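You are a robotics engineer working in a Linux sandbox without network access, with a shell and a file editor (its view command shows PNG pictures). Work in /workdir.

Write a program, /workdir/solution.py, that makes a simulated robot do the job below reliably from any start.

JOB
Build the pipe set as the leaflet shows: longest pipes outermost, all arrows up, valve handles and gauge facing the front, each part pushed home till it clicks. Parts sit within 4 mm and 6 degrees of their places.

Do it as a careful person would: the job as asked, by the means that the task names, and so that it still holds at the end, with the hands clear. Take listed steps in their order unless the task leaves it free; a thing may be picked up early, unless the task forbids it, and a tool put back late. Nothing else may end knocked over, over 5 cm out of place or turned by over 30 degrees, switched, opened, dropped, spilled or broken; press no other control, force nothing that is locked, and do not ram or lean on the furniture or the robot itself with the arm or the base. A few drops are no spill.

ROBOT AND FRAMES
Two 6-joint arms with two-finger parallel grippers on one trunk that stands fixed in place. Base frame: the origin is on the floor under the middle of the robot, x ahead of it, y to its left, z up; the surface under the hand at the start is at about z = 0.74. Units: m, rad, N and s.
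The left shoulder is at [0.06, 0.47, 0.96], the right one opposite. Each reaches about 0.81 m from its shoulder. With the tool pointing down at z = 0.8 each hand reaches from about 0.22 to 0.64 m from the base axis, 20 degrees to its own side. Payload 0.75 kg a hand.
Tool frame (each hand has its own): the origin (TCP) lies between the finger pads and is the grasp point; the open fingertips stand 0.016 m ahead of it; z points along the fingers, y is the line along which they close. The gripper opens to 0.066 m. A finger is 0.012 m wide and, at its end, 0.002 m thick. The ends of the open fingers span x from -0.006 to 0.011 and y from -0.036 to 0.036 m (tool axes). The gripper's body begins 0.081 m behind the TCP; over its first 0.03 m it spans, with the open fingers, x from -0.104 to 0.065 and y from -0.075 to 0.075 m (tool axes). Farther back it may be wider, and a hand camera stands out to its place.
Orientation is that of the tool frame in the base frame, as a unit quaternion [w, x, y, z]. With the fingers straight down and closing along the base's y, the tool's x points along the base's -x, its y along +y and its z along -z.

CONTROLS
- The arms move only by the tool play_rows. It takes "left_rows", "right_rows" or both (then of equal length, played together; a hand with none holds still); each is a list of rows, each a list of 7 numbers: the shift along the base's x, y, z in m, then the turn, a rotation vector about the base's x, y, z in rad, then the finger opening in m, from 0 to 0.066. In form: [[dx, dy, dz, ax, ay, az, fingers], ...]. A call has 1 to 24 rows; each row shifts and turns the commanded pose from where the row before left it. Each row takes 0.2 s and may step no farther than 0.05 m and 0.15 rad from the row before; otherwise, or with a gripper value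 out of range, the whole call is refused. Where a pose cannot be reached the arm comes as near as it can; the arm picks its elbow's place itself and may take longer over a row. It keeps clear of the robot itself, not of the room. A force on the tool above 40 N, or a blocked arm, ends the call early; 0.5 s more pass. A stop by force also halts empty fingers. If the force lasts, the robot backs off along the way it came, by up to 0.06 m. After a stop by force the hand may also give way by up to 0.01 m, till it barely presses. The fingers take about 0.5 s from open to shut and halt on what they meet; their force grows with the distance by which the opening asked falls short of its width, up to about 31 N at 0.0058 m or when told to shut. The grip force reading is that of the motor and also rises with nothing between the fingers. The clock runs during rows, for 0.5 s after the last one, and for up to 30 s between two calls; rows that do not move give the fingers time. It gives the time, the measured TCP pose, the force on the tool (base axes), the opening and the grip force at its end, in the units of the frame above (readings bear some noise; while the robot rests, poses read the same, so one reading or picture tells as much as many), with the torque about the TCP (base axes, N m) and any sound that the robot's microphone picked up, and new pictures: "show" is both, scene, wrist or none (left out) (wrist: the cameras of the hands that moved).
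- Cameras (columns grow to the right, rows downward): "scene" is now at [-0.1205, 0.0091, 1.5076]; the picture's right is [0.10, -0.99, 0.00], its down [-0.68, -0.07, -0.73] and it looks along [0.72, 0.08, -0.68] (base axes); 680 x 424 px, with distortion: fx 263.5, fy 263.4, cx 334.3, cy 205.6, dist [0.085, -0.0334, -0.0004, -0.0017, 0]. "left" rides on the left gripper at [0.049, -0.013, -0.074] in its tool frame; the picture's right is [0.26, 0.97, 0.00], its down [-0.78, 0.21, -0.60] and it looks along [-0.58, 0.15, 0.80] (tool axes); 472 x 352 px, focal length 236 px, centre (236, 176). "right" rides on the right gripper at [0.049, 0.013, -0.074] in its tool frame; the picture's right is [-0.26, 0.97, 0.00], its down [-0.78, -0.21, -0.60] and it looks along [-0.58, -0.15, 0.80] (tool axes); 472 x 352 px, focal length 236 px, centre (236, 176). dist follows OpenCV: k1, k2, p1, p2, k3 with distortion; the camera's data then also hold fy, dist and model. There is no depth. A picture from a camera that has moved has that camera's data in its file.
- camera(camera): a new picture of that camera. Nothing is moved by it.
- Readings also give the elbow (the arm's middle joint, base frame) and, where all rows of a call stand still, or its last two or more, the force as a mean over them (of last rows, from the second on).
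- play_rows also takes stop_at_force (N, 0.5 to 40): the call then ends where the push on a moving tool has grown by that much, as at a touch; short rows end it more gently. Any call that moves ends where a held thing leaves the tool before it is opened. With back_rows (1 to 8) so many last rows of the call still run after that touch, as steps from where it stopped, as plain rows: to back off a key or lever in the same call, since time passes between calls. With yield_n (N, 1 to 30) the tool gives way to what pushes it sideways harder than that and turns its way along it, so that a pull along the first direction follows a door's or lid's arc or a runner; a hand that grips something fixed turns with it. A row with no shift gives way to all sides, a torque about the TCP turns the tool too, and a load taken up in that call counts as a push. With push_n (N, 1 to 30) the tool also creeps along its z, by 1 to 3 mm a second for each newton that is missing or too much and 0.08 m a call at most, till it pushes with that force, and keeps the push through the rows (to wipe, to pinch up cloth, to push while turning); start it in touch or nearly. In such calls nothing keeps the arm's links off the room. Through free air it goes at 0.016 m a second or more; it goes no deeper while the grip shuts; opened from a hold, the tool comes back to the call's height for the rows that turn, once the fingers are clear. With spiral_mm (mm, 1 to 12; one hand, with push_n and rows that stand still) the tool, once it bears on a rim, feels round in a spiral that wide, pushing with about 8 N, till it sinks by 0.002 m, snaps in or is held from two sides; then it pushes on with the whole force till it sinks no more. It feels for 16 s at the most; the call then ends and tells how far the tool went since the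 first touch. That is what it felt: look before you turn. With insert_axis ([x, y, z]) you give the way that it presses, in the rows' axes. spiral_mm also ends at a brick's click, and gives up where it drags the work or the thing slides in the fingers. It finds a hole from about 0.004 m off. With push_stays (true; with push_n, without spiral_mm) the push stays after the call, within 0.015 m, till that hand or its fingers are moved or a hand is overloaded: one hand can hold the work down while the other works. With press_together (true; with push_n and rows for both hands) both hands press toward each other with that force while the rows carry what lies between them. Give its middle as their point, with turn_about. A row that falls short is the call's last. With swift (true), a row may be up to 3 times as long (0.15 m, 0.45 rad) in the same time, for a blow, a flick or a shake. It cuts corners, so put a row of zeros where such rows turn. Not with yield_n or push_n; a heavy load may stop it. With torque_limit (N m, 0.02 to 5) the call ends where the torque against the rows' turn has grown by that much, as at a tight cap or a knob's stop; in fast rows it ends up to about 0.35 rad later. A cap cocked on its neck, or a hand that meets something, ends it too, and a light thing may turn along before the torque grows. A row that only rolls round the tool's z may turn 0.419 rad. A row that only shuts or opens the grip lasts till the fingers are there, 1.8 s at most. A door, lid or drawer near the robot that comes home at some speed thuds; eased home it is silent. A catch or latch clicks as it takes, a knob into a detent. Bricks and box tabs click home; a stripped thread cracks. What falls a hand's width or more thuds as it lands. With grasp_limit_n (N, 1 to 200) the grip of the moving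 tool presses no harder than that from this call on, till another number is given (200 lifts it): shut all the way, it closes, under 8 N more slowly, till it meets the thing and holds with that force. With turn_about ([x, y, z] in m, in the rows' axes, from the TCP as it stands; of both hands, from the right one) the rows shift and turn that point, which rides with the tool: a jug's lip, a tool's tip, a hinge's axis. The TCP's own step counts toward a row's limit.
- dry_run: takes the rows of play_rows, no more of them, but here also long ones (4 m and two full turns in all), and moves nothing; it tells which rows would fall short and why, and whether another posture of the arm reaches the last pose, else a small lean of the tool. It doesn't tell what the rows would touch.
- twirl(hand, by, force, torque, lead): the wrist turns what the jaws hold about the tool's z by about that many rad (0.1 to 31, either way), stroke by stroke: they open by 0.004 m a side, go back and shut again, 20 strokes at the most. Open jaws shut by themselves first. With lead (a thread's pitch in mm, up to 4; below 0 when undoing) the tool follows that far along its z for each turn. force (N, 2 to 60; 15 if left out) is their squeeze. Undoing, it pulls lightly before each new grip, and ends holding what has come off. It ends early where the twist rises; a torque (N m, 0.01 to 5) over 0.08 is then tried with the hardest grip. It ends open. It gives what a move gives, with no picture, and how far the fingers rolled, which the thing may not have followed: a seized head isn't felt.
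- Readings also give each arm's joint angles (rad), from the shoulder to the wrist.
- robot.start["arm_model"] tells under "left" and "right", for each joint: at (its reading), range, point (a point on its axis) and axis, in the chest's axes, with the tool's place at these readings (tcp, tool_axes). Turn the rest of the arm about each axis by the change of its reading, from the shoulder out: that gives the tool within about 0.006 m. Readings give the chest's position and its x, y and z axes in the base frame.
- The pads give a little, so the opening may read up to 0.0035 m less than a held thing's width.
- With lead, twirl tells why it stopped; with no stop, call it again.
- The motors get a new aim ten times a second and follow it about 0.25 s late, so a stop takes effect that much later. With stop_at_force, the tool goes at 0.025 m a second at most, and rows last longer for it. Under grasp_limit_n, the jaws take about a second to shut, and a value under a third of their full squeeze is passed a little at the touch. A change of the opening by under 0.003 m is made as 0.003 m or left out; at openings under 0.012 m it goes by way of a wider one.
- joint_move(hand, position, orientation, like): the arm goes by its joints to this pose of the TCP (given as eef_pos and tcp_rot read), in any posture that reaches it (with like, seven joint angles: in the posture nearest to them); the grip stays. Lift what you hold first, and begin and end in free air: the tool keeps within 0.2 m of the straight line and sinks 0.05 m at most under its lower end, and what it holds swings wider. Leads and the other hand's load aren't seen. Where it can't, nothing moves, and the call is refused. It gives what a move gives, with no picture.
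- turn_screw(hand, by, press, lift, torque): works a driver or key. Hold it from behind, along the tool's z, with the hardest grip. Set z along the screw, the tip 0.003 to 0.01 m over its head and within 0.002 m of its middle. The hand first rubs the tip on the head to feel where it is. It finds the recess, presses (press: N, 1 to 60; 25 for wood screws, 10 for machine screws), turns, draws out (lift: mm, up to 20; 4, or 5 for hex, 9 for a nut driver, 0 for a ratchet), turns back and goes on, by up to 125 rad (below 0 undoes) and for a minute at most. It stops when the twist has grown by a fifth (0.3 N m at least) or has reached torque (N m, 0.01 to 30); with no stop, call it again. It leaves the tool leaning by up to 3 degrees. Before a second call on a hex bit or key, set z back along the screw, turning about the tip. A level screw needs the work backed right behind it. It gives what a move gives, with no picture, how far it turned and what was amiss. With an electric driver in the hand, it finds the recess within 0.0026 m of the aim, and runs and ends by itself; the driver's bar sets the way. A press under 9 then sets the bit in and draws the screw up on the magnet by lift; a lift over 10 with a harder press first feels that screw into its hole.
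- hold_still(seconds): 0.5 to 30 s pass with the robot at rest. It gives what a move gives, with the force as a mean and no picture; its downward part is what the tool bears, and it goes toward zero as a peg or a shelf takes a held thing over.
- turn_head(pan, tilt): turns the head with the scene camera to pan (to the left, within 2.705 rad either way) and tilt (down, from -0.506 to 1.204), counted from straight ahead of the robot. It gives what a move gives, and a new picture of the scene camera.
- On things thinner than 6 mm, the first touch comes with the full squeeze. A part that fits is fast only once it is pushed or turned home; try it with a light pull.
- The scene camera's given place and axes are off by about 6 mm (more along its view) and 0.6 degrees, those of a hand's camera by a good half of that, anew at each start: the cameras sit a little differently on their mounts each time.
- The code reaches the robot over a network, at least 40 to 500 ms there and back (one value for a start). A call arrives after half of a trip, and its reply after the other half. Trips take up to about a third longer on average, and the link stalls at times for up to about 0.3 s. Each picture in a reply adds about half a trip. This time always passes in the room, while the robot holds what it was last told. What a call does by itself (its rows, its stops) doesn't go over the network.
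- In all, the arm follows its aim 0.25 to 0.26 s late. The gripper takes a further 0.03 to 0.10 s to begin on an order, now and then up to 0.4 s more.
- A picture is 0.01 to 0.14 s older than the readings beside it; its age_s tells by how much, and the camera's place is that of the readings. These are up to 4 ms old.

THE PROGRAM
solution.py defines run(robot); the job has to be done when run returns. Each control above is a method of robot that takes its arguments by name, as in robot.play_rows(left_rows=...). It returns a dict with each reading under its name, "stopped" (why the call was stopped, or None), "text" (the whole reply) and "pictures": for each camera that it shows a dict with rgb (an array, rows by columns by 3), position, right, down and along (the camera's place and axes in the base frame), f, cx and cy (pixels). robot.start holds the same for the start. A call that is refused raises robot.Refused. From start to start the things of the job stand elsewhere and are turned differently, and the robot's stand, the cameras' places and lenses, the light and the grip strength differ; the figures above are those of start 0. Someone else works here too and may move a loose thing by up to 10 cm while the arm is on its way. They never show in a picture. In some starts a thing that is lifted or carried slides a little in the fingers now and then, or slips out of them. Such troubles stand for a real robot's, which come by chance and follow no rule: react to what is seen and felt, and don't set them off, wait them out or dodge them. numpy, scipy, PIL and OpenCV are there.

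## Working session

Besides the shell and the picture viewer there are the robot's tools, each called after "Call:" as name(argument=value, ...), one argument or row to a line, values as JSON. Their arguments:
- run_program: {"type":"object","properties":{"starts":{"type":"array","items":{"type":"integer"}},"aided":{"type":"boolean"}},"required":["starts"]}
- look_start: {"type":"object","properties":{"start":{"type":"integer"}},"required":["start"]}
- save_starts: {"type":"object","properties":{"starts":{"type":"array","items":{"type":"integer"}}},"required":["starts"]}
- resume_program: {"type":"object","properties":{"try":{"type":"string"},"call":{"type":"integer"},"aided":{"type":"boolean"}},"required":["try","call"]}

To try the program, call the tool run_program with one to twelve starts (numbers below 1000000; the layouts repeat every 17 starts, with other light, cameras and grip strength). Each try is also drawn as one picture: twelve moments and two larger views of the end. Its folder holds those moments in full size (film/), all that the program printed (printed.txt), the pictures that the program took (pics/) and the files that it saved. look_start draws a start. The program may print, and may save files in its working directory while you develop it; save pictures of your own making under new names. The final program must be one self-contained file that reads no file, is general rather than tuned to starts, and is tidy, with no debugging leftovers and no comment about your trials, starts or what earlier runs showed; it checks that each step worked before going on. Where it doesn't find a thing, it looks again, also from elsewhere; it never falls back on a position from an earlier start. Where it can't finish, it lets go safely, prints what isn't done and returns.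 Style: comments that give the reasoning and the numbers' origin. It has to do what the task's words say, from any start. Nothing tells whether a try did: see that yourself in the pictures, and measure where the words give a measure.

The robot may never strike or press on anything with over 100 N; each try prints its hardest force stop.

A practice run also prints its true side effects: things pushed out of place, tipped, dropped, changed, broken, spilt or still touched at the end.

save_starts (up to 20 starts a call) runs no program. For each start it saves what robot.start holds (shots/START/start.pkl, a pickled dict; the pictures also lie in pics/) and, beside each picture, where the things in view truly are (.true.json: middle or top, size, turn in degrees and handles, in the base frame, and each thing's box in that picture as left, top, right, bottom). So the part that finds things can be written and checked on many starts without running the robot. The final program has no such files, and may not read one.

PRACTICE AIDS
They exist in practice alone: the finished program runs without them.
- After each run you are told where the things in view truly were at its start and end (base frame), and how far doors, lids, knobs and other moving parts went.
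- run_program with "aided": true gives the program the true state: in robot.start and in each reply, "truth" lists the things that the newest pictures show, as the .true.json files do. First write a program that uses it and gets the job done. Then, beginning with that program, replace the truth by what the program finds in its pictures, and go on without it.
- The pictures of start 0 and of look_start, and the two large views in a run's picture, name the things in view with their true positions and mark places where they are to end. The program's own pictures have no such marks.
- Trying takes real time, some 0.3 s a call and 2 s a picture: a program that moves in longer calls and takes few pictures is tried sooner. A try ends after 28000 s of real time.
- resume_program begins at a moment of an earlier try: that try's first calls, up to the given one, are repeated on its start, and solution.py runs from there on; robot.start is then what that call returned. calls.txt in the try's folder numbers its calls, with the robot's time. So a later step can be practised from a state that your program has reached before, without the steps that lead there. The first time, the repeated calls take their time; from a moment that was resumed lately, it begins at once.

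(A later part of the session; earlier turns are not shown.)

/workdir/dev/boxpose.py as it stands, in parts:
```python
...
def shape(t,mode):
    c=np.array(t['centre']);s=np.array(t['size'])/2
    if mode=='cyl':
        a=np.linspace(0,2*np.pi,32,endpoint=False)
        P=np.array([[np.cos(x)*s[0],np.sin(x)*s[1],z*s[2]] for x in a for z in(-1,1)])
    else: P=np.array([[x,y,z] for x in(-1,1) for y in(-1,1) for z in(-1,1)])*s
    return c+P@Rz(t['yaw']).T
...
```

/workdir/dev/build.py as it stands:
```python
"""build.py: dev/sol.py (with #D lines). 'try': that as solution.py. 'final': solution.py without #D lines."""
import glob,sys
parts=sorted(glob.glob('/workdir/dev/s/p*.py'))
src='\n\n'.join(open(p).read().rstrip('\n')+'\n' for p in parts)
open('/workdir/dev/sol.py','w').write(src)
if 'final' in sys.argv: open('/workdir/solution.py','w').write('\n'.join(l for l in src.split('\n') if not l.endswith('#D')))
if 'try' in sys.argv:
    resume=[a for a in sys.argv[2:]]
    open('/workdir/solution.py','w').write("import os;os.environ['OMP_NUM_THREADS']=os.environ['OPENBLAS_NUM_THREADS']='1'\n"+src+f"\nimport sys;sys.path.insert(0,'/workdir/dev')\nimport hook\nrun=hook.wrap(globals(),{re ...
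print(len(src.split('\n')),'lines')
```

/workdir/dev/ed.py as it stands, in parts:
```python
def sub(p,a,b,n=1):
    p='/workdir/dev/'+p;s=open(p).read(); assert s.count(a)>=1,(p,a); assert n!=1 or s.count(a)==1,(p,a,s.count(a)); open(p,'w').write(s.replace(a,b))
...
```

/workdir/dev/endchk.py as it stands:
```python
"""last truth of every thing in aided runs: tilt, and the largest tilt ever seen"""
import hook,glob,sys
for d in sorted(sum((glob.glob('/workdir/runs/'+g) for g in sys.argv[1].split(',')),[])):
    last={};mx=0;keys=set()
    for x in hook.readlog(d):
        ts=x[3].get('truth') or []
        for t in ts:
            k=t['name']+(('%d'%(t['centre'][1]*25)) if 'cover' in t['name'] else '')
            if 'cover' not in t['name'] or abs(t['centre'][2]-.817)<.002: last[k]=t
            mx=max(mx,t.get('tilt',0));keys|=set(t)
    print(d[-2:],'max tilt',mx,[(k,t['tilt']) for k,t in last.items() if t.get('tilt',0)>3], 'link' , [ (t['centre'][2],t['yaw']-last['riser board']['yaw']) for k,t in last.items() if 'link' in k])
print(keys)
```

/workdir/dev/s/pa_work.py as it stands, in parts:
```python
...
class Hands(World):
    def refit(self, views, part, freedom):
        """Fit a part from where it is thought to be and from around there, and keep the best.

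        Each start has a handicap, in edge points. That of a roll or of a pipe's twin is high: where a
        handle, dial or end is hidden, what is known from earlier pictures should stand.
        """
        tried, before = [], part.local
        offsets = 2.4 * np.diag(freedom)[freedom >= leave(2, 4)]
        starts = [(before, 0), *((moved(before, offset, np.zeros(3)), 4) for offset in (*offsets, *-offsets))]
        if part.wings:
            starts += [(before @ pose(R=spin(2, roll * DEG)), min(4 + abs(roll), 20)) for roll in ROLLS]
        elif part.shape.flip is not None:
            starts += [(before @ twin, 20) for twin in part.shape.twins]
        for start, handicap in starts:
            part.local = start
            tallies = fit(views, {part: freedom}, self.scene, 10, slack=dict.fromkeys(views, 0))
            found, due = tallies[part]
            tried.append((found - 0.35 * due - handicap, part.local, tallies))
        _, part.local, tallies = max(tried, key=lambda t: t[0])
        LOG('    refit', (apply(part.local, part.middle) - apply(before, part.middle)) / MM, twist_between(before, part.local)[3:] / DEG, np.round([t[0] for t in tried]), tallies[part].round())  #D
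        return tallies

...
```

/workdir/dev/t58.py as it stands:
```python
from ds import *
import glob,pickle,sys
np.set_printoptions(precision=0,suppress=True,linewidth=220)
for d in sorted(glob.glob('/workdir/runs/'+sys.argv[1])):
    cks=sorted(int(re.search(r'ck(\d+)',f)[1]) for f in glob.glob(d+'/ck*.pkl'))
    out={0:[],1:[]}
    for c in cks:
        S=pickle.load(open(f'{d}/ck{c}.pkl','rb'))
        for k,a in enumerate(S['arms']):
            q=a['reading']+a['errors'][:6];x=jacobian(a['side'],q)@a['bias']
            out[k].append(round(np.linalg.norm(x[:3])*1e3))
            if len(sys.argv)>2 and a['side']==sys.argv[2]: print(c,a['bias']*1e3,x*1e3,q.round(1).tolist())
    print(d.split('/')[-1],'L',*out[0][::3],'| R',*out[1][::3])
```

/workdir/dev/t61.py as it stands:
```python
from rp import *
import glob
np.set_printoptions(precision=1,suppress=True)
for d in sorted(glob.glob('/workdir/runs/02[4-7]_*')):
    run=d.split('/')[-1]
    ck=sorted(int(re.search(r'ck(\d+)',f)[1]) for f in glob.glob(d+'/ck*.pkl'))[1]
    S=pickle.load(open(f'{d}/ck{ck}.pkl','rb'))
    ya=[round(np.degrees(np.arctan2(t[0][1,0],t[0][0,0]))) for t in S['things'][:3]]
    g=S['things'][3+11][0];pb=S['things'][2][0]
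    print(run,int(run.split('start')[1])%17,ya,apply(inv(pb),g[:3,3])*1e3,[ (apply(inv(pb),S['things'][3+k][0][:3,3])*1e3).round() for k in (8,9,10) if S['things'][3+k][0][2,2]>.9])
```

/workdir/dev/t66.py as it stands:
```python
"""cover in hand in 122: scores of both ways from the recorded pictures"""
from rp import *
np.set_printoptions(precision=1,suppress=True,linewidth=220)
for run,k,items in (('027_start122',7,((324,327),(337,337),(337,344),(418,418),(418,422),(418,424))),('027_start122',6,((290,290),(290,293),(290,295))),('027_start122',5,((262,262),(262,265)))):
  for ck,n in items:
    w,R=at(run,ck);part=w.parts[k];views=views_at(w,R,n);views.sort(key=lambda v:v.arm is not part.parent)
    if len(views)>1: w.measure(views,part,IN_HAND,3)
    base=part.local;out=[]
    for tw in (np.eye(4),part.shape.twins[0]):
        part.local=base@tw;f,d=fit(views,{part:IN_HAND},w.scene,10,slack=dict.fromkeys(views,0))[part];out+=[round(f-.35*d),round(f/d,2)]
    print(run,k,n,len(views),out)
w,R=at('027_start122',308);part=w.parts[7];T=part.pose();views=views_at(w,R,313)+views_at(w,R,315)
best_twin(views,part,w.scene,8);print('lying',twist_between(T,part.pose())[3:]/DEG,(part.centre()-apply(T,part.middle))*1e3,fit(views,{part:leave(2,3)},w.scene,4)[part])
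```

```bash
cd /workdir/dev; python3 build.py; (timeout 250 python3 t66.py > /tmp/o1.txt 2>&1 &) ; timeout 500 python3 t63.py '027_start1[012]*' 2>&1 | tail -12; cat /tmp/o1.txt
```

```text
2571 lines
027_start120 c171T1:-31 c178H1:2 c220H1:-76 c220H2:-94 c244T1:-39 c249H1:-33 c292H1:-15 c292H2:-53 b669T1:-22 b674H1:-7
027_start121 c33T1:-50 c38H1:-68 c192H1:-32 c192H2:-48 c226H1:-65 c226H2:-68 c259H1:-34 c259H2:-62 c284T1:-57 c289H1:-51 c292H1:-59 c292H2:-67 b518T1:-31 b523H1:-24 b528H1:-28 b528H2:-48
027_start122 c34T1:-56 c218T1:-49 c226H1:-41 c257T1:-53 c262H1:-44 c265H1:-40 c265H2:-61 c293H1:-29 c293H2:-43 c319T1:-23 c327H1:47 c330T1:34 c413T1:36 c418H1:14 c422H1:15 c422H2:20
027_start123 c193H1:-70 c193H2:-77 c219T1:-69 c227H1:-46 c231H1:-35 c231H2:-45 c254T1:-17 c262H1:-32 c265H1:-18 c265H2:-51 c288T1:-68 c296H1:-44 c300H1:-17 c300H2:-48 b556T1:-27
027_start124 c181H1:-32 c181H2:-54 c209T1:-45 c219H1:-32 c219H2:-44 c247H1:-49 c247H2:-70 c275H1:-34 c275H2:-46 b653T1:-30 b659H1:-29 b663H1:-24 b663H2:-33
027_start126 c172T1:-49 c177H1:-65 c181H1:-69 c181H2:-65 c215H1:-53 c215H2:-68 c239T1:-52 c247H1:-35 c247H2:-45 c273T1:-12 c281H1:-20 c284H1:-14 c284H2:-29
027_start127 c69T1:-50 c252T1:-37 c261H1:-22 c261H2:-30 c284T1:-44 c290H1:-26 c293H1:-45 c293H2:-59 c349T1:-8 c354H1:-10 c358H1:-26 c358H2:-38
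027_start129 c176T1:-36 c184H1:-7 c188H1:-6 c188H2:-39 c218H1:-6 c218H2:-11 c248H1:-24 c248H2:-62 c276H1:-6 c276H2:-19 b499T1:-24 b504H1:-24
027_start122 7 327 1 [-17, np.float64(0.25), 52, np.float64(0.7)]
027_start122 7 337 1 [21, np.float64(0.49), 36, np.float64(0.53)]
027_start122 7 344 2 [38, np.float64(0.53), 78, np.float64(0.68)]
027_start122 7 418 1 [32, np.float64(0.56), 49, np.float64(0.68)]
027_start122 7 422 2 [42, np.float64(0.55), 61, np.float64(0.67)]
027_start122 7 424 2 [28, np.float64(0.5), 59, np.float64(0.68)]
027_start122 6 290 1 [57, np.float64(0.7), 21, np.float64(0.49)]
027_start122 6 293 2 [62, np.float64(0.67), 20, np.float64(0.47)]
027_start122 6 295 2 [68, np.float64(0.7), 20, np.float64(0.48)]
027_start122 5 262 1 [60, np.float64(0.72), 21, np.float64(0.49)]
027_start122 5 265 2 [88, np.float64(0.79), 28, np.float64(0.51)]
lying [ -0.   -7.6 178.7] [ 6.1 -1.2 -1.3] [141.5 292. ]
```

```bash
cd /workdir/dev; cat > /tmp/e1.py <<'E'
from ed import *
sub('s/pa_work.py','''        elif part.shape.flip is not None:
            starts += [(before @ twin, 20) for twin in part.shape.twins]
''','''        else:
            starts += [(before @ twin, 12 if part.shape.flip is None else 20) for twin in part.shape.twins]
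''')
E
PYTHONPATH=. python3 /tmp/e1.py; python3 build.py try; cat t61.py >/dev/null; cat build.py; cat lg.sh
```

```text
2571 lines
"""build.py: dev/sol.py (with #D lines). 'try': that as solution.py. 'final': solution.py without #D lines."""
import glob,sys
parts=sorted(glob.glob('/workdir/dev/s/p*.py'))
src='\n\n'.join(open(p).read().rstrip('\n')+'\n' for p in parts)
open('/workdir/dev/sol.py','w').write(src)
if 'final' in sys.argv: open('/workdir/solution.py','w').write('\n'.join(l for l in src.split('\n') if not l.endswith('#D')))
if 'try' in sys.argv:
    resume=[a for a in sys.argv[2:]]
    open('/workdir/solution.py','w').write("import os;os.environ['OMP_NUM_THREADS']=os.environ['OPENBLAS_NUM_THREADS']='1'\n"+src+f"\nimport sys;sys.path.insert(0,'/workdir/dev')\nimport hook\nrun=hook.wrap(globals(),{resume!r})\n")
print(len(src.split('\n')),'lines')
#!/bin/bash
# lg.sh run from to [regex]
awk -v a=$2 -v b=$3 '$1>=a && $1<=b' /workdir/runs/$1/log.txt | grep -E "${4:-.}" | sed 's/np.float64//g;s/array//g;s/  */ /g;s/COLLET COVER ON THE/COVER/;s/collet cover on the/cover/' | cut -c1-${W:-170}
```

Call:
run_program(
  starts=[139,169,137,138,140,141,143,144,145,146,148,149],
  aided=true,
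)

```text
start 139: the program ran to its end; ended at 1535 s after 667 calls; force stops 0; side effects: none; picture: runs/028_start139/film.png
truly, at the start (base frame, m): riser board middle [0.495, 0.02, 0.777], turned -90.0 degrees; red taped copper pipe middle [0.404, 0.411, 0.792], turned -61.0 degrees; blue taped copper pipe middle [0.452, 0.323, 0.786], turned -61.0 degrees; long copper pipe middle [0.436, 0.486, 0.804], turned -61.0 degrees; long plastic pipe middle [0.46, 0.442, 0.804], turned -61.0 degrees; red collet cover middle [0.368, 0.069, 0.747], turned -46.0 degrees; red collet cover middle [0.322, -0.154, 0.747], turned -156.0 degrees; blue collet cover middle [0.617, 0.068, 0.747], turned 164.0 degrees; blue collet cover middle [0.365, 0.127, 0.747], turned 34.0 degrees; red service valve middle [0.401, -0.171, 0.754], turned 86.0 degrees; blue service valve middle [0.364, -0.455, 0.759], turned -113.0 degrees; check valve middle [0.365, -0.337, 0.793], turned -79.0 degrees; push-on gauge middle [0.462, -0.398, 0.803], turned -79.0 degrees; red taped plastic pipe middle [0.484, 0.398, 0.786], turned -61.0 degrees; blue taped plastic pipe middle [0.379, 0.455, 0.792], turned -61.0 degrees; grey blanking plug middle [0.413, 0.191, 0.749], turned -68.0 degrees
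truly, at the end (base frame, m): riser board middle [0.494, 0.021, 0.777], turned -90.0 degrees; red taped copper pipe middle [0.499, 0.066, 0.835], turned 127.0 degrees; blue taped copper pipe middle [0.499, -0.024, 0.829], turned -171.0 degrees; long copper pipe middle [0.499, 0.156, 0.847], turned 74.0 degrees; long plastic pipe middle [0.499, -0.114, 0.847], turned 17.0 degrees; red collet cover middle [0.499, 0.156, 0.817], turned 99.0 degrees; red collet cover middle [0.499, 0.066, 0.817], turned -86.0 degrees; blue collet cover middle [0.499, -0.114, 0.817], turned 92.0 degrees; blue collet cover middle [0.499, -0.024, 0.817], turned 11.0 degrees; red service valve middle [0.494, 0.066, 0.893], turned -90.0 degrees; blue service valve middle [0.495, -0.024, 0.881], turned -90.0 degrees; check valve middle [0.499, 0.156, 0.92], turned 18.0 degrees; push-on gauge middle [0.499, -0.114, 0.93], turned -88.0 degrees; red taped plastic pipe middle [0.499, 0.066, 0.945], turned -151.0 degrees; blue taped plastic pipe middle [0.499, -0.024, 0.939], turned 167.0 degrees; grey blanking plug middle [0.499, 0.156, 0.958], turned -171.0 degrees
Looking again: the collet cover on the long copper pipe is not where it was.
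16 of 16 parts have clicked home.
END calls 667 sim 1535 cpu 176 real 2205 MB 209

start 169: the program ran to its end; ended at 1534 s after 633 calls; force stops 0; side effects: none; picture: runs/028_start169/film.png
truly, at the start (base frame, m): riser board middle [0.571, 0.005, 0.777], turned 97.0 degrees; red taped copper pipe middle [0.48, 0.42, 0.792], turned -100.0 degrees; blue taped copper pipe middle [0.464, 0.321, 0.786], turned -100.0 degrees; long copper pipe middle [0.552, 0.458, 0.804], turned -100.0 degrees; long plastic pipe middle [0.543, 0.409, 0.804], turned -100.0 degrees; red collet cover middle [0.343, 0.193, 0.747], turned 37.0 degrees; red collet cover middle [0.347, -0.204, 0.747], turned -134.0 degrees; blue collet cover middle [0.368, 0.415, 0.747], turned -4.0 degrees; blue collet cover middle [0.448, 0.055, 0.747], turned 103.0 degrees; red service valve middle [0.463, -0.283, 0.79], turned -83.0 degrees; blue service valve middle [0.477, -0.461, 0.761], turned -55.0 degrees; check valve middle [0.49, -0.387, 0.767], turned 58.0 degrees; push-on gauge middle [0.569, -0.417, 0.803], turned -83.0 degrees; red taped plastic pipe middle [0.535, 0.36, 0.786], turned -100.0 degrees; blue taped plastic pipe middle [0.489, 0.469, 0.792], turned -100.0 degrees; grey blanking plug middle [0.459, 0.58, 0.749], turned -163.0 degrees
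truly, at the end (base frame, m): riser board middle [0.57, 0.005, 0.777], turned 97.0 degrees; red taped copper pipe middle [0.571, -0.041, 0.835], turned 175.0 degrees; blue taped copper pipe middle [0.56, 0.049, 0.829], turned 130.0 degrees; long copper pipe middle [0.582, -0.13, 0.847], turned -156.0 degrees; long plastic pipe middle [0.549, 0.138, 0.847], turned -16.0 degrees; red collet cover middle [0.571, -0.041, 0.817], turned 132.0 degrees; red collet cover middle [0.582, -0.13, 0.817], turned -20.0 degrees; blue collet cover middle [0.56, 0.049, 0.817], turned -91.0 degrees; blue collet cover middle [0.549, 0.138, 0.817], turned 117.0 degrees; red service valve middle [0.575, -0.04, 0.893], turned 99.0 degrees; blue service valve middle [0.565, 0.049, 0.881], turned 97.0 degrees; check valve middle [0.582, -0.13, 0.92], turned -168.0 degrees; push-on gauge middle [0.549, 0.138, 0.93], turned 98.0 degrees; red taped plastic pipe middle [0.571, -0.041, 0.945], turned -165.0 degrees; blue taped plastic pipe middle [0.56, 0.049, 0.939], turned -57.0 degrees; grey blanking plug middle [0.582, -0.13, 0.958], turned 150.0 degrees
Looking again: the collet cover on the blue taped copper pipe is not where it was.
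16 of 16 parts have clicked home.
END calls 633 sim 1534 cpu 158 real 2209 MB 203

start 137: the program ran to its end; ended at 1513 s after 623 calls; force stops 0; side effects: none; picture: runs/028_start137/film.png
truly, at the start (base frame, m): riser board middle [0.397, 0.035, 0.777], turned -91.0 degrees; red taped copper pipe middle [0.23, 0.384, 0.792], turned -88.0 degrees; blue taped copper pipe middle [0.233, 0.284, 0.786], turned -88.0 degrees; long copper pipe middle [0.293, 0.436, 0.804], turned -88.0 degrees; long plastic pipe middle [0.294, 0.386, 0.804], turned -88.0 degrees; red collet cover middle [0.293, 0.151, 0.747], turned -35.0 degrees; red collet cover middle [0.523, -0.175, 0.747], turned 43.0 degrees; blue collet cover middle [0.385, 0.367, 0.747], turned 31.0 degrees; blue collet cover middle [0.278, 0.001, 0.747], turned 64.0 degrees; red service valve middle [0.274, -0.243, 0.759], turned 66.0 degrees; blue service valve middle [0.216, -0.456, 0.759], turned -145.0 degrees; check valve middle [0.257, -0.352, 0.793], turned -96.0 degrees; push-on gauge middle [0.332, -0.439, 0.803], turned -96.0 degrees; red taped plastic pipe middle [0.296, 0.336, 0.786], turned -88.0 degrees; blue taped plastic pipe middle [0.229, 0.434, 0.792], turned -88.0 degrees; grey blanking plug middle [0.366, 0.292, 0.749], turned 76.0 degrees
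truly, at the end (base frame, m): riser board middle [0.396, 0.037, 0.777], turned -91.0 degrees; red taped copper pipe middle [0.402, 0.081, 0.835], turned 94.0 degrees; blue taped copper pipe middle [0.4, -0.009, 0.829], turned 38.0 degrees; long copper pipe middle [0.404, 0.171, 0.847], turned 46.0 degrees; long plastic pipe middle [0.399, -0.099, 0.847], turned -41.0 degrees; red collet cover middle [0.404, 0.171, 0.817], turned 140.0 degrees; red collet cover middle [0.402, 0.081, 0.817], turned -12.0 degrees; blue collet cover middle [0.4, -0.009, 0.817], turned 133.0 degrees; blue collet cover middle [0.399, -0.099, 0.817], turned 53.0 degrees; red service valve middle [0.398, 0.082, 0.893], turned -92.0 degrees; blue service valve middle [0.396, -0.009, 0.881], turned -90.0 degrees; check valve middle [0.404, 0.171, 0.92], turned 56.0 degrees; push-on gauge middle [0.399, -0.099, 0.93], turned -91.0 degrees; red taped plastic pipe middle [0.402, 0.081, 0.945], turned 111.0 degrees; blue taped plastic pipe middle [0.401, -0.009, 0.939], turned 19.0 degrees; grey blanking plug middle [0.404, 0.171, 0.958], turned 86.0 degrees
16 of 16 parts have clicked home.
END calls 623 sim 1513 cpu 183 real 2235 MB 332

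start 138: the program ran to its end; ended at 1551 s after 634 calls; force stops 0; side effects: none; picture: runs/028_start138/film.png
truly, at the start (base frame, m): riser board middle [0.452, 0.029, 0.777], turned -95.0 degrees; red taped copper pipe middle [0.34, 0.393, 0.792], turned -98.0 degrees; blue taped copper pipe middle [0.326, 0.294, 0.786], turned -98.0 degrees; long copper pipe middle [0.411, 0.434, 0.804], turned -98.0 degrees; long plastic pipe middle [0.404, 0.384, 0.804], turned -98.0 degrees; red collet cover middle [0.563, 0.054, 0.747], turned -47.0 degrees; red collet cover middle [0.276, -0.121, 0.747], turned 24.0 degrees; blue collet cover middle [0.342, -0.156, 0.747], turned 17.0 degrees; blue collet cover middle [0.307, -0.277, 0.747], turned 141.0 degrees; red service valve middle [0.397, -0.261, 0.79], turned -93.0 degrees; blue service valve middle [0.391, -0.397, 0.79], turned -93.0 degrees; check valve middle [0.398, -0.33, 0.793], turned -93.0 degrees; push-on gauge middle [0.479, -0.411, 0.803], turned -93.0 degrees; red taped plastic pipe middle [0.397, 0.335, 0.786], turned -98.0 degrees; blue taped plastic pipe middle [0.348, 0.443, 0.792], turned -98.0 degrees; grey blanking plug middle [0.56, 0.288, 0.749], turned -60.0 degrees
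truly, at the end (base frame, m): riser board middle [0.452, 0.028, 0.777], turned -95.0 degrees; red taped copper pipe middle [0.461, 0.072, 0.835], turned 108.0 degrees; long copper pipe middle [0.468, 0.162, 0.847], turned -101.0 degrees; long plastic pipe middle [0.446, -0.107, 0.847], turned -43.0 degrees; red collet cover middle [0.468, 0.162, 0.817], turned -89.0 degrees; red collet cover middle [0.461, 0.072, 0.817], turned 128.0 degrees; blue collet cover middle [0.446, -0.107, 0.817], turned 147.0 degrees; blue collet cover middle [0.453, -0.017, 0.817], turned 179.0 degrees; red service valve middle [0.456, 0.073, 0.893], turned -94.0 degrees; blue service valve middle [0.449, -0.017, 0.881], turned -93.0 degrees; check valve middle [0.468, 0.162, 0.92], turned 19.0 degrees; push-on gauge middle [0.446, -0.107, 0.93], turned -92.0 degrees; red taped plastic pipe middle [0.461, 0.072, 0.945], turned -77.0 degrees; blue taped plastic pipe middle [0.453, -0.017, 0.939], turned 152.0 degrees; grey blanking plug middle [0.468, 0.162, 0.958], turned 129.0 degrees; test link middle [0.457, 0.027, 0.986], turned -95.0 degrees
Looking again: the test link is not where it was.
16 of 16 parts have clicked home.
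END calls 634 sim 1551 cpu 180 real 2295 MB 206

start 140: the program ran to its end; ended at 1508 s after 632 calls; force stops 0; side effects: none; picture: runs/028_start140/film.png
truly, at the start (base frame, m): riser board middle [0.555, 0.0, 0.777], turned 93.0 degrees; red taped copper pipe middle [0.348, 0.237, 0.792], turned -70.0 degrees; blue taped copper pipe middle [0.383, 0.143, 0.786], turned -70.0 degrees; long copper pipe middle [0.391, 0.306, 0.804], turned -70.0 degrees; long plastic pipe middle [0.408, 0.259, 0.804], turned -70.0 degrees; red collet cover middle [0.334, 0.025, 0.747], turned -102.0 degrees; red collet cover middle [0.297, -0.311, 0.747], turned -11.0 degrees; blue collet cover middle [0.366, -0.073, 0.747], turned -20.0 degrees; blue collet cover middle [0.29, -0.055, 0.747], turned 91.0 degrees; red service valve middle [0.403, -0.224, 0.754], turned 84.0 degrees; blue service valve middle [0.389, -0.413, 0.79], turned -91.0 degrees; check valve middle [0.377, -0.358, 0.765], turned 83.0 degrees; push-on gauge middle [0.478, -0.425, 0.803], turned -91.0 degrees; red taped plastic pipe middle [0.426, 0.212, 0.786], turned -70.0 degrees; blue taped plastic pipe middle [0.331, 0.284, 0.792], turned -70.0 degrees; grey blanking plug middle [0.459, 0.451, 0.749], turned 19.0 degrees
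truly, at the end (base frame, m): riser board middle [0.552, 0.002, 0.777], turned 93.0 degrees; red taped copper pipe middle [0.549, -0.043, 0.835], turned -169.0 degrees; blue taped copper pipe middle [0.545, 0.047, 0.829], turned -131.0 degrees; long copper pipe middle [0.553, -0.133, 0.847], turned -176.0 degrees; long plastic pipe middle [0.541, 0.137, 0.847], turned 52.0 degrees; red collet cover middle [0.553, -0.133, 0.817], turned -43.0 degrees; red collet cover middle [0.549, -0.043, 0.817], turned 62.0 degrees; blue collet cover middle [0.541, 0.137, 0.817], turned -86.0 degrees; blue collet cover middle [0.545, 0.047, 0.817], turned -166.0 degrees; red service valve middle [0.554, -0.043, 0.893], turned 92.0 degrees; blue service valve middle [0.55, 0.047, 0.881], turned 94.0 degrees; check valve middle [0.553, -0.133, 0.92], turned -94.0 degrees; push-on gauge middle [0.541, 0.137, 0.93], turned 89.0 degrees; red taped plastic pipe middle [0.549, -0.043, 0.945], turned -174.0 degrees; blue taped plastic pipe middle [0.545, 0.047, 0.939], turned 17.0 degrees; grey blanking plug middle [0.553, -0.133, 0.958], turned 134.0 degrees
16 of 16 parts have clicked home.
END calls 632 sim 1508 cpu 173 real 2201 MB 328

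start 141: the program ran to its end; ended at 1498 s after 568 calls; force stops 0; side effects: none; picture: runs/028_start141/film.png
truly, at the start (base frame, m): riser board middle [0.526, -0.019, 0.777], turned -83.0 degrees; red taped copper pipe middle [0.506, 0.389, 0.792], turned -112.0 degrees; blue taped copper pipe middle [0.469, 0.297, 0.786], turned -112.0 degrees; long copper pipe middle [0.584, 0.412, 0.804], turned -112.0 degrees; long plastic pipe middle [0.566, 0.365, 0.804], turned -112.0 degrees; red collet cover middle [0.396, -0.084, 0.747], turned 157.0 degrees; red collet cover middle [0.323, -0.263, 0.747], turned 65.0 degrees; blue collet cover middle [0.326, -0.106, 0.747], turned 7.0 degrees; blue collet cover middle [0.275, -0.065, 0.747], turned -136.0 degrees; red service valve middle [0.418, -0.286, 0.759], turned 163.0 degrees; blue service valve middle [0.417, -0.439, 0.79], turned -102.0 degrees; check valve middle [0.436, -0.374, 0.793], turned -102.0 degrees; push-on gauge middle [0.502, -0.468, 0.803], turned -102.0 degrees; red taped plastic pipe middle [0.547, 0.319, 0.786], turned -112.0 degrees; blue taped plastic pipe middle [0.525, 0.436, 0.792], turned -112.0 degrees; grey blanking plug middle [0.307, 0.05, 0.749], turned 3.0 degrees
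truly, at the end (base frame, m): riser board middle [0.525, -0.018, 0.777], turned -83.0 degrees; red taped copper pipe middle [0.525, 0.027, 0.835], turned 165.0 degrees; blue taped copper pipe middle [0.535, -0.062, 0.829], turned 171.0 degrees; long copper pipe middle [0.515, 0.117, 0.847], turned -88.0 degrees; long plastic pipe middle [0.546, -0.151, 0.847], turned 69.0 degrees; red collet cover middle [0.515, 0.117, 0.817], turned 88.0 degrees; red collet cover middle [0.525, 0.027, 0.817], turned 160.0 degrees; blue collet cover middle [0.546, -0.151, 0.817], turned -120.0 degrees; blue collet cover middle [0.536, -0.062, 0.817], turned 92.0 degrees; red service valve middle [0.521, 0.027, 0.893], turned -82.0 degrees; blue service valve middle [0.531, -0.063, 0.881], turned -84.0 degrees; check valve middle [0.515, 0.117, 0.92], turned 14.0 degrees; push-on gauge middle [0.546, -0.151, 0.93], turned -82.0 degrees; red taped plastic pipe middle [0.525, 0.027, 0.945], turned 148.0 degrees; blue taped plastic pipe middle [0.535, -0.062, 0.939], turned 168.0 degrees; grey blanking plug middle [0.515, 0.117, 0.958], turned -152.0 degrees
16 of 16 parts have clicked home.
END calls 568 sim 1498 cpu 160 real 2094 MB 205

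start 143: the program ran to its end; ended at 1917 s after 761 calls; force stops 0; side effects: none; picture: runs/028_start143/film.png
truly, at the start (base frame, m): riser board middle [0.532, 0.012, 0.777], turned -88.0 degrees; red taped copper pipe middle [0.448, 0.389, 0.792], turned -88.0 degrees; blue taped copper pipe middle [0.451, 0.289, 0.786], turned -88.0 degrees; long copper pipe middle [0.511, 0.441, 0.804], turned -88.0 degrees; long plastic pipe middle [0.512, 0.391, 0.804], turned -88.0 degrees; red collet cover middle [0.289, 0.29, 0.747], turned -168.0 degrees; red collet cover middle [0.421, -0.084, 0.747], turned 13.0 degrees; blue collet cover middle [0.418, 0.081, 0.747], turned -64.0 degrees; blue collet cover middle [0.339, -0.038, 0.747], turned 50.0 degrees; red service valve middle [0.395, -0.139, 0.754], turned 79.0 degrees; blue service valve middle [0.43, -0.419, 0.79], turned -110.0 degrees; check valve middle [0.457, -0.356, 0.793], turned -110.0 degrees; push-on gauge middle [0.51, -0.458, 0.803], turned -110.0 degrees; red taped plastic pipe middle [0.513, 0.341, 0.786], turned -88.0 degrees; blue taped plastic pipe middle [0.447, 0.439, 0.792], turned -88.0 degrees; grey blanking plug middle [0.57, 0.413, 0.749], turned -84.0 degrees
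truly, at the end (base frame, m): riser board middle [0.528, 0.011, 0.777], turned -87.0 degrees; red taped copper pipe middle [0.531, 0.056, 0.835], turned 132.0 degrees; blue taped copper pipe middle [0.535, -0.034, 0.829], turned -164.0 degrees; long copper pipe middle [0.527, 0.146, 0.847], turned 14.0 degrees; long plastic pipe middle [0.54, -0.124, 0.847], turned -175.0 degrees; red collet cover middle [0.531, 0.056, 0.817], turned -39.0 degrees; red collet cover middle [0.527, 0.146, 0.817], turned 24.0 degrees; blue collet cover middle [0.535, -0.034, 0.817], turned -90.0 degrees; blue collet cover middle [0.54, -0.124, 0.817], turned -20.0 degrees; red service valve middle [0.526, 0.056, 0.893], turned -87.0 degrees; blue service valve middle [0.531, -0.034, 0.881], turned -87.0 degrees; check valve middle [0.527, 0.146, 0.92], turned -6.0 degrees; push-on gauge middle [0.539, -0.124, 0.93], turned -85.0 degrees; red taped plastic pipe middle [0.531, 0.056, 0.945], turned -176.0 degrees; blue taped plastic pipe middle [0.535, -0.034, 0.939], turned 169.0 degrees; grey blanking plug middle [0.527, 0.146, 0.958], turned 51.0 degrees
Looking again: the long plastic pipe is not where it was.
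Looking again: the collet cover on the long copper pipe is not where it was.
16 of 16 parts have clicked home.
END calls 761 sim 1916 cpu 253 real 2602 MB 292

start 144: the program ran to its end; ended at 1570 s after 661 calls; force stops 0; side effects: none; picture: runs/028_start144/film.png
truly, at the start (base frame, m): riser board middle [0.495, 0.02, 0.777], turned -90.0 degrees; red taped copper pipe middle [0.388, 0.386, 0.792], turned -78.0 degrees; blue taped copper pipe middle [0.409, 0.289, 0.786], turned -78.0 degrees; long copper pipe middle [0.44, 0.449, 0.804], turned -78.0 degrees; long plastic pipe middle [0.451, 0.4, 0.804], turned -78.0 degrees; red collet cover middle [0.579, 0.038, 0.747], turned 50.0 degrees; red collet cover middle [0.314, -0.155, 0.747], turned -19.0 degrees; blue collet cover middle [0.32, 0.201, 0.747], turned 117.0 degrees; blue collet cover middle [0.261, -0.037, 0.747], turned -12.0 degrees; red service valve middle [0.399, -0.176, 0.754], turned 84.0 degrees; blue service valve middle [0.457, -0.413, 0.79], turned -115.0 degrees; check valve middle [0.489, -0.354, 0.793], turned -115.0 degrees; push-on gauge middle [0.533, -0.46, 0.803], turned -115.0 degrees; red taped plastic pipe middle [0.461, 0.351, 0.786], turned -78.0 degrees; blue taped plastic pipe middle [0.378, 0.435, 0.792], turned -78.0 degrees; grey blanking plug middle [0.346, -0.02, 0.749], turned -114.0 degrees
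truly, at the end (base frame, m): riser board middle [0.475, 0.037, 0.777], turned -85.0 degrees; red taped copper pipe middle [0.477, 0.082, 0.835], turned 125.0 degrees; blue taped copper pipe middle [0.484, -0.008, 0.829], turned 161.0 degrees; long copper pipe middle [0.469, 0.172, 0.847], turned -56.0 degrees; long plastic pipe middle [0.492, -0.097, 0.847], turned -40.0 degrees; red collet cover middle [0.469, 0.172, 0.817], turned 131.0 degrees; red collet cover middle [0.477, 0.082, 0.817], turned -116.0 degrees; blue collet cover middle [0.484, -0.008, 0.817], turned 74.0 degrees; blue collet cover middle [0.492, -0.097, 0.817], turned -140.0 degrees; red service valve middle [0.472, 0.082, 0.893], turned -85.0 degrees; blue service valve middle [0.48, -0.008, 0.881], turned -86.0 degrees; check valve middle [0.469, 0.172, 0.92], turned -29.0 degrees; push-on gauge middle [0.492, -0.097, 0.93], turned -83.0 degrees; red taped plastic pipe middle [0.477, 0.082, 0.945], turned -61.0 degrees; blue taped plastic pipe middle [0.484, -0.007, 0.939], turned 170.0 degrees; grey blanking plug middle [0.469, 0.172, 0.958], turned 88.0 degrees
16 of 16 parts have clicked home.
END calls 661 sim 1570 cpu 226 real 2438 MB 199

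start 145: the program ran to its end; ended at 1719 s after 717 calls; force stops 0; side effects: none; picture: runs/028_start145/film.png
truly, at the start (base frame, m): riser board middle [0.548, -0.051, 0.777], turned 4.0 degrees; red taped copper pipe middle [0.437, 0.422, 0.792], turned -71.0 degrees; blue taped copper pipe middle [0.47, 0.328, 0.786], turned -71.0 degrees; long copper pipe middle [0.48, 0.491, 0.804], turned -71.0 degrees; long plastic pipe middle [0.497, 0.443, 0.804], turned -71.0 degrees; red collet cover middle [0.45, 0.102, 0.747], turned 56.0 degrees; red collet cover middle [0.524, -0.174, 0.747], turned -37.0 degrees; blue collet cover middle [0.329, 0.375, 0.747], turned -145.0 degrees; blue collet cover middle [0.541, 0.076, 0.747], turned 173.0 degrees; red service valve middle [0.322, -0.181, 0.754], turned 46.0 degrees; blue service valve middle [0.289, -0.38, 0.79], turned -100.0 degrees; check valve middle [0.306, -0.314, 0.793], turned -100.0 degrees; push-on gauge middle [0.351, -0.4, 0.767], turned -40.0 degrees; red taped plastic pipe middle [0.514, 0.396, 0.786], turned -71.0 degrees; blue taped plastic pipe middle [0.42, 0.469, 0.792], turned -71.0 degrees; grey blanking plug middle [0.34, 0.291, 0.749], turned 106.0 degrees
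truly, at the end (base frame, m): riser board middle [0.453, -0.054, 0.777], turned -1.0 degrees; red taped copper pipe middle [0.408, -0.048, 0.835], turned -176.0 degrees; blue taped copper pipe middle [0.498, -0.05, 0.829], turned 173.0 degrees; long copper pipe middle [0.318, -0.045, 0.847], turned -78.0 degrees; long plastic pipe middle [0.588, -0.052, 0.847], turned -178.0 degrees; red collet cover middle [0.318, -0.045, 0.817], turned -50.0 degrees; red collet cover middle [0.408, -0.047, 0.817], turned 87.0 degrees; blue collet cover middle [0.498, -0.05, 0.817], turned 44.0 degrees; blue collet cover middle [0.588, -0.052, 0.817], turned -63.0 degrees; red service valve middle [0.408, -0.052, 0.893], turned -1.0 degrees; blue service valve middle [0.497, -0.054, 0.881], turned -2.0 degrees; check valve middle [0.318, -0.045, 0.92], turned -84.0 degrees; push-on gauge middle [0.588, -0.052, 0.93], turned -2.0 degrees; red taped plastic pipe middle [0.408, -0.048, 0.945], turned 168.0 degrees; blue taped plastic pipe middle [0.498, -0.05, 0.939], turned 148.0 degrees; grey blanking plug middle [0.318, -0.045, 0.958], turned 146.0 degrees
Looking again: the long plastic pipe caught on the rim.
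Looking again: the long plastic pipe caught on the rim.
Looking again: the collet cover on the long copper pipe is not where it was.
16 of 16 parts have clicked home.
END calls 717 sim 1719 cpu 212 real 2461 MB 210

start 146: the program ran to its end; ended at 1349 s after 565 calls; force stops 0; side effects: none; picture: runs/028_start146/film.png
truly, at the start (base frame, m): riser board middle [0.477, 0.001, 0.777], turned -86.0 degrees; red taped copper pipe middle [0.416, 0.354, 0.792], turned -89.0 degrees; blue taped copper pipe middle [0.417, 0.254, 0.786], turned -89.0 degrees; long copper pipe middle [0.479, 0.405, 0.804], turned -89.0 degrees; long plastic pipe middle [0.48, 0.355, 0.804], turned -89.0 degrees; red collet cover middle [0.354, 0.228, 0.747], turned 85.0 degrees; red collet cover middle [0.6, -0.037, 0.747], turned 60.0 degrees; blue collet cover middle [0.314, -0.039, 0.747], turned -154.0 degrees; blue collet cover middle [0.327, 0.062, 0.747], turned 44.0 degrees; red service valve middle [0.472, -0.271, 0.79], turned -99.0 degrees; blue service valve middle [0.451, -0.405, 0.79], turned -99.0 degrees; check valve middle [0.371, -0.248, 0.755], turned 133.0 degrees; push-on gauge middle [0.537, -0.429, 0.803], turned -99.0 degrees; red taped plastic pipe middle [0.48, 0.305, 0.786], turned -89.0 degrees; blue taped plastic pipe middle [0.415, 0.404, 0.792], turned -89.0 degrees; grey blanking plug middle [0.577, 0.331, 0.749], turned -129.0 degrees
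truly, at the end (base frame, m): riser board middle [0.466, 0.008, 0.777], turned -87.0 degrees; red taped copper pipe middle [0.469, 0.053, 0.835], turned 140.0 degrees; blue taped copper pipe middle [0.473, -0.037, 0.829], turned 174.0 degrees; long copper pipe middle [0.464, 0.143, 0.847], turned -88.0 degrees; long plastic pipe middle [0.478, -0.127, 0.847], turned -15.0 degrees; red collet cover middle [0.464, 0.143, 0.817], turned 52.0 degrees; red collet cover middle [0.469, 0.053, 0.817], turned 12.0 degrees; blue collet cover middle [0.478, -0.127, 0.817], turned 79.0 degrees; blue collet cover middle [0.473, -0.037, 0.817], turned -58.0 degrees; red service valve middle [0.464, 0.053, 0.893], turned -88.0 degrees; blue service valve middle [0.469, -0.037, 0.881], turned -86.0 degrees; check valve middle [0.464, 0.143, 0.92], turned -127.0 degrees; push-on gauge middle [0.478, -0.127, 0.93], turned -85.0 degrees; red taped plastic pipe middle [0.469, 0.053, 0.945], turned -127.0 degrees; blue taped plastic pipe middle [0.473, -0.037, 0.939], turned 131.0 degrees; grey blanking plug middle [0.464, 0.143, 0.958], turned 69.0 degrees
16 of 16 parts have clicked home.
END calls 565 sim 1349 cpu 218 real 2191 MB 207

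start 148: the program ran to its end; ended at 1543 s after 646 calls; force stops 0; side effects: none; picture: runs/028_start148/film.png
truly, at the start (base frame, m): riser board middle [0.508, 0.031, 0.777], turned -91.0 degrees; red taped copper pipe middle [0.45, 0.413, 0.792], turned -70.0 degrees; blue taped copper pipe middle [0.484, 0.319, 0.786], turned -70.0 degrees; long copper pipe middle [0.494, 0.482, 0.804], turned -70.0 degrees; long plastic pipe middle [0.511, 0.435, 0.804], turned -70.0 degrees; red collet cover middle [0.3, 0.351, 0.747], turned 111.0 degrees; red collet cover middle [0.419, 0.074, 0.747], turned 51.0 degrees; blue collet cover middle [0.397, 0.176, 0.747], turned 47.0 degrees; blue collet cover middle [0.346, 0.023, 0.747], turned -34.0 degrees; red service valve middle [0.338, -0.237, 0.759], turned 102.0 degrees; blue service valve middle [0.315, -0.411, 0.79], turned -102.0 degrees; check valve middle [0.333, -0.346, 0.793], turned -102.0 degrees; push-on gauge middle [0.399, -0.439, 0.803], turned -102.0 degrees; red taped plastic pipe middle [0.527, 0.388, 0.786], turned -70.0 degrees; blue taped plastic pipe middle [0.434, 0.46, 0.792], turned -70.0 degrees; grey blanking plug middle [0.28, 0.195, 0.749], turned -144.0 degrees
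truly, at the end (base frame, m): riser board middle [0.507, 0.033, 0.777], turned -91.0 degrees; red taped copper pipe middle [0.512, 0.078, 0.835], turned 131.0 degrees; blue taped copper pipe middle [0.511, -0.012, 0.829], turned 168.0 degrees; long copper pipe middle [0.513, 0.168, 0.847], turned -62.0 degrees; long plastic pipe middle [0.51, -0.102, 0.847], turned -7.0 degrees; red collet cover middle [0.512, 0.078, 0.817], turned -120.0 degrees; red collet cover middle [0.513, 0.168, 0.817], turned -50.0 degrees; blue collet cover middle [0.511, -0.012, 0.817], turned 13.0 degrees; blue collet cover middle [0.51, -0.102, 0.817], turned 37.0 degrees; red service valve middle [0.507, 0.078, 0.893], turned -89.0 degrees; blue service valve middle [0.507, -0.012, 0.881], turned -90.0 degrees; check valve middle [0.513, 0.168, 0.92], turned -119.0 degrees; push-on gauge middle [0.51, -0.102, 0.93], turned -89.0 degrees; red taped plastic pipe middle [0.512, 0.078, 0.945], turned -60.0 degrees; blue taped plastic pipe middle [0.511, -0.012, 0.939], turned 151.0 degrees; grey blanking plug middle [0.513, 0.168, 0.958], turned 172.0 degrees
Looking again: the collet cover on the red taped copper pipe is not where it was.
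16 of 16 parts have clicked home.
END calls 646 sim 1543 cpu 168 real 2318 MB 322

start 149: the program ran to its end; ended at 1787 s after 740 calls; force stops 0; side effects: none; picture: runs/028_start149/film.png
truly, at the start (base frame, m): riser board middle [0.618, -0.071, 0.777], turned -159.0 degrees; red taped copper pipe middle [0.422, 0.274, 0.792], turned -77.0 degrees; blue taped copper pipe middle [0.443, 0.177, 0.786], turned -77.0 degrees; long copper pipe middle [0.473, 0.337, 0.804], turned -77.0 degrees; long plastic pipe middle [0.484, 0.288, 0.804], turned -77.0 degrees; red collet cover middle [0.308, 0.305, 0.747], turned -105.0 degrees; red collet cover middle [0.309, -0.116, 0.747], turned -39.0 degrees; blue collet cover middle [0.595, 0.121, 0.747], turned -114.0 degrees; blue collet cover middle [0.444, 0.087, 0.747], turned 79.0 degrees; red service valve middle [0.521, -0.303, 0.79], turned -105.0 degrees; blue service valve middle [0.485, -0.434, 0.79], turned -105.0 degrees; check valve middle [0.507, -0.37, 0.793], turned -105.0 degrees; push-on gauge middle [0.568, -0.467, 0.803], turned -105.0 degrees; red taped plastic pipe middle [0.495, 0.239, 0.786], turned -77.0 degrees; blue taped plastic pipe middle [0.411, 0.323, 0.792], turned -77.0 degrees; grey blanking plug middle [0.281, 0.002, 0.749], turned -178.0 degrees
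truly, at the end (base frame, m): riser board middle [0.461, -0.178, 0.777], turned -164.0 degrees; red taped copper pipe middle [0.505, -0.17, 0.835], turned 41.0 degrees; blue taped copper pipe middle [0.419, -0.195, 0.829], turned -6.0 degrees; long copper pipe middle [0.592, -0.144, 0.847], turned -162.0 degrees; long plastic pipe middle [0.333, -0.221, 0.847], turned -74.0 degrees; red collet cover middle [0.506, -0.17, 0.817], turned -54.0 degrees; red collet cover middle [0.592, -0.144, 0.817], turned 115.0 degrees; blue collet cover middle [0.419, -0.195, 0.817], turned 108.0 degrees; blue collet cover middle [0.333, -0.221, 0.817], turned 11.0 degrees; red service valve middle [0.504, -0.166, 0.893], turned -163.0 degrees; blue service valve middle [0.418, -0.191, 0.881], turned -164.0 degrees; check valve middle [0.592, -0.144, 0.92], turned 19.0 degrees; push-on gauge middle [0.333, -0.221, 0.93], turned -162.0 degrees; red taped plastic pipe middle [0.505, -0.17, 0.945], turned -63.0 degrees; blue taped plastic pipe middle [0.419, -0.195, 0.939], turned -27.0 degrees; grey blanking plug middle [0.592, -0.144, 0.958], turned -126.0 degrees
Looking again: a row fell short.
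Looking again: the long plastic pipe caught on the rim.
Looking again: the left arm cannot reach along that line.
16 of 16 parts have clicked home.
END calls 740 sim 1787 cpu 209 real 2540 MB 211
```

```bash
cd /workdir/dev; python3 endchk.py '028_*'; sed -i "s/02\[4-7\]_\*/028_*/" t61.py; python3 t61.py; python3 t58.py '028_*'; for d in ../runs/028_*; do echo $d $(grep -c wiggled $d/log.txt) $(grep -c ' press ' $d/log.txt) $(grep 'way round peg' $d/log.txt | sed 's/.*peg board//' | tr '\n' ' '); done
```

```text
37 max tilt 86 [] link []
38 max tilt 112 [] link [(1.026, 0.0)]
39 max tilt 109 [] link []
40 max tilt 101 [] link []
41 max tilt 85 [] link []
43 max tilt 104 [] link []
44 max tilt 90 [] link []
45 max tilt 118 [] link []
46 max tilt 90 [] link []
48 max tilt 122 [] link []
49 max tilt 88 [] link []
69 max tilt 129 [] link []
{'foot_top_z', 'yaw', 'centre', 'name', 'tilt', 'size'}
028_start137 1 [-91, -88, -96] [75.4 42.3 10.8] [array([ -3., -42.,  11.])]
028_start138 2 [-95, -98, -92] [75.6 42.6 12. ] [array([-70., -42.,  11.]), array([ 66., -42.,  12.]), array([ -2., -42.,  12.])]
028_start139 3 [-90, -61, -79] [75.4 42.5 12. ] [array([ -2., -42.,  11.])]
028_start140 4 [94, -69, -90] [75.7 42.7 12.3] [array([ 66., -42.,  12.])]
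028_start141 5 [-84, -113, -103] [75.4 42.4 12.4] [array([ 65., -42.,  12.]), array([ -3., -42.,  12.])]
028_start143 7 [-87, 92, -109] [75.2 42.4 13. ] [array([ 65., -42.,  12.]), array([ -3., -42.,  12.])]
028_start144 8 [-90, 102, -115] [75.3 42.2 13. ] [array([ 65., -42.,  12.]), array([ -3., -42.,  12.])]
028_start145 9 [4, -71, -100] [30.  42.7 27.1] [array([ 66., -42.,  11.]), array([ -2., -42.,  11.])]
028_start146 10 [-86, 91, -99] [75.4 42.4 12.4] [array([-71., -42.,  12.]), array([ 65., -42.,  12.])]
028_start148 12 [-91, 110, -102] [75.1 42.1 12.2] [array([ 65., -42.,  12.]), array([ -3., -42.,  12.])]
028_start149 13 [-158, 104, -104] [75.6 42.5 13.2] [array([-71., -42.,  12.]), array([ 66., -42.,  12.]), array([ -3., -42.,  12.])]
028_start169 16 [97, -100, -83] [74.8 43.2 11.9] [array([-71., -42.,  12.])]
028_start137 L 0 1 0 1 1 1 1 1 1 0 1 1 0 | R 0 1 1 1 1 1 1 1 1 3 1 1 1
028_start138 L 0 1 1 1 2 2 2 1 1 2 1 1 2 | R 0 0 2 2 1 1 2 1 1 2 1 2 1
028_start139 L 0 2 1 2 1 1 2 0 2 1 1 1 0 0 | R 0 2 1 1 1 1 2 2 1 1 5 1 2 1
028_start140 L 0 3 0 1 2 3 1 1 2 2 1 0 3 | R 0 2 1 1 1 1 2 1 1 2 1 1 1
028_start141 L 0 1 1 1 1 0 1 0 1 1 1 0 1 | R 0 1 1 0 1 0 0 1 0 1 1 1 2
028_start143 L 0 1 2 1 1 1 1 1 1 1 1 1 1 1 | R 0 1 2 0 1 1 2 2 2 2 2 2 1 1
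028_start144 L 0 0 1 1 1 1 1 1 1 1 2 1 1 1 | R 0 2 1 1 0 1 1 1 1 1 1 1 1 0
028_start145 L 0 0 0 1 1 2 1 1 2 1 1 0 2 1 1 2 | R 0 2 1 1 2 1 1 0 1 1 1 1 2 1 1 1
028_start146 L 0 1 1 1 1 0 0 0 1 1 0 1 2 | R 0 0 0 1 1 1 1 1 1 1 0 1 1
028_start148 L 0 1 1 2 1 1 1 1 2 1 1 1 1 | R 0 1 1 1 2 0 1 1 0 1 1 1 2
028_start149 L 0 0 1 2 1 0 0 0 1 2 1 0 1 2 1 0 1 | R 0 2 1 1 0 1 1 1 0 2 1 1 2 1 1 1 1
028_start169 L 0 2 1 2 2 1 1 1 2 1 0 1 2 | R 0 1 1 1 2 2 2 1 1 1 1 2 2
../runs/028_start137 3 0 [1.9 4.6] FLIPPED [5.2 1.8]
../runs/028_start138 5 1 [3. 2.] [3.9 2. ]
../runs/028_start139 3 0 [4.6 2.1] [5.2 2.1]
../runs/028_start140 3 0 [2.4 4.7] FLIPPED [5.6 2.4]
../runs/028_start141 2 0 [2.4 2.8] FLIPPED [3.8 2.3]
../runs/028_start143 7 0 [3.8 2.2] [4.3 2.2]
../runs/028_start144 7 0 [4. 2.3] [4.7 2.3]
../runs/028_start145 9 0 [4. 2.3] [5.2 2.4]
../runs/028_start146 3 0 [3.9 1.8] [4.8 1.9]
../runs/028_start148 5 0 [4.3 2.5] [5.1 2.4]
../runs/028_start149 7 0 [3.3 2.4] [3.6 2.3]
../runs/028_start169 8 0 [4.7 1.8] [5.5 1.7]
```

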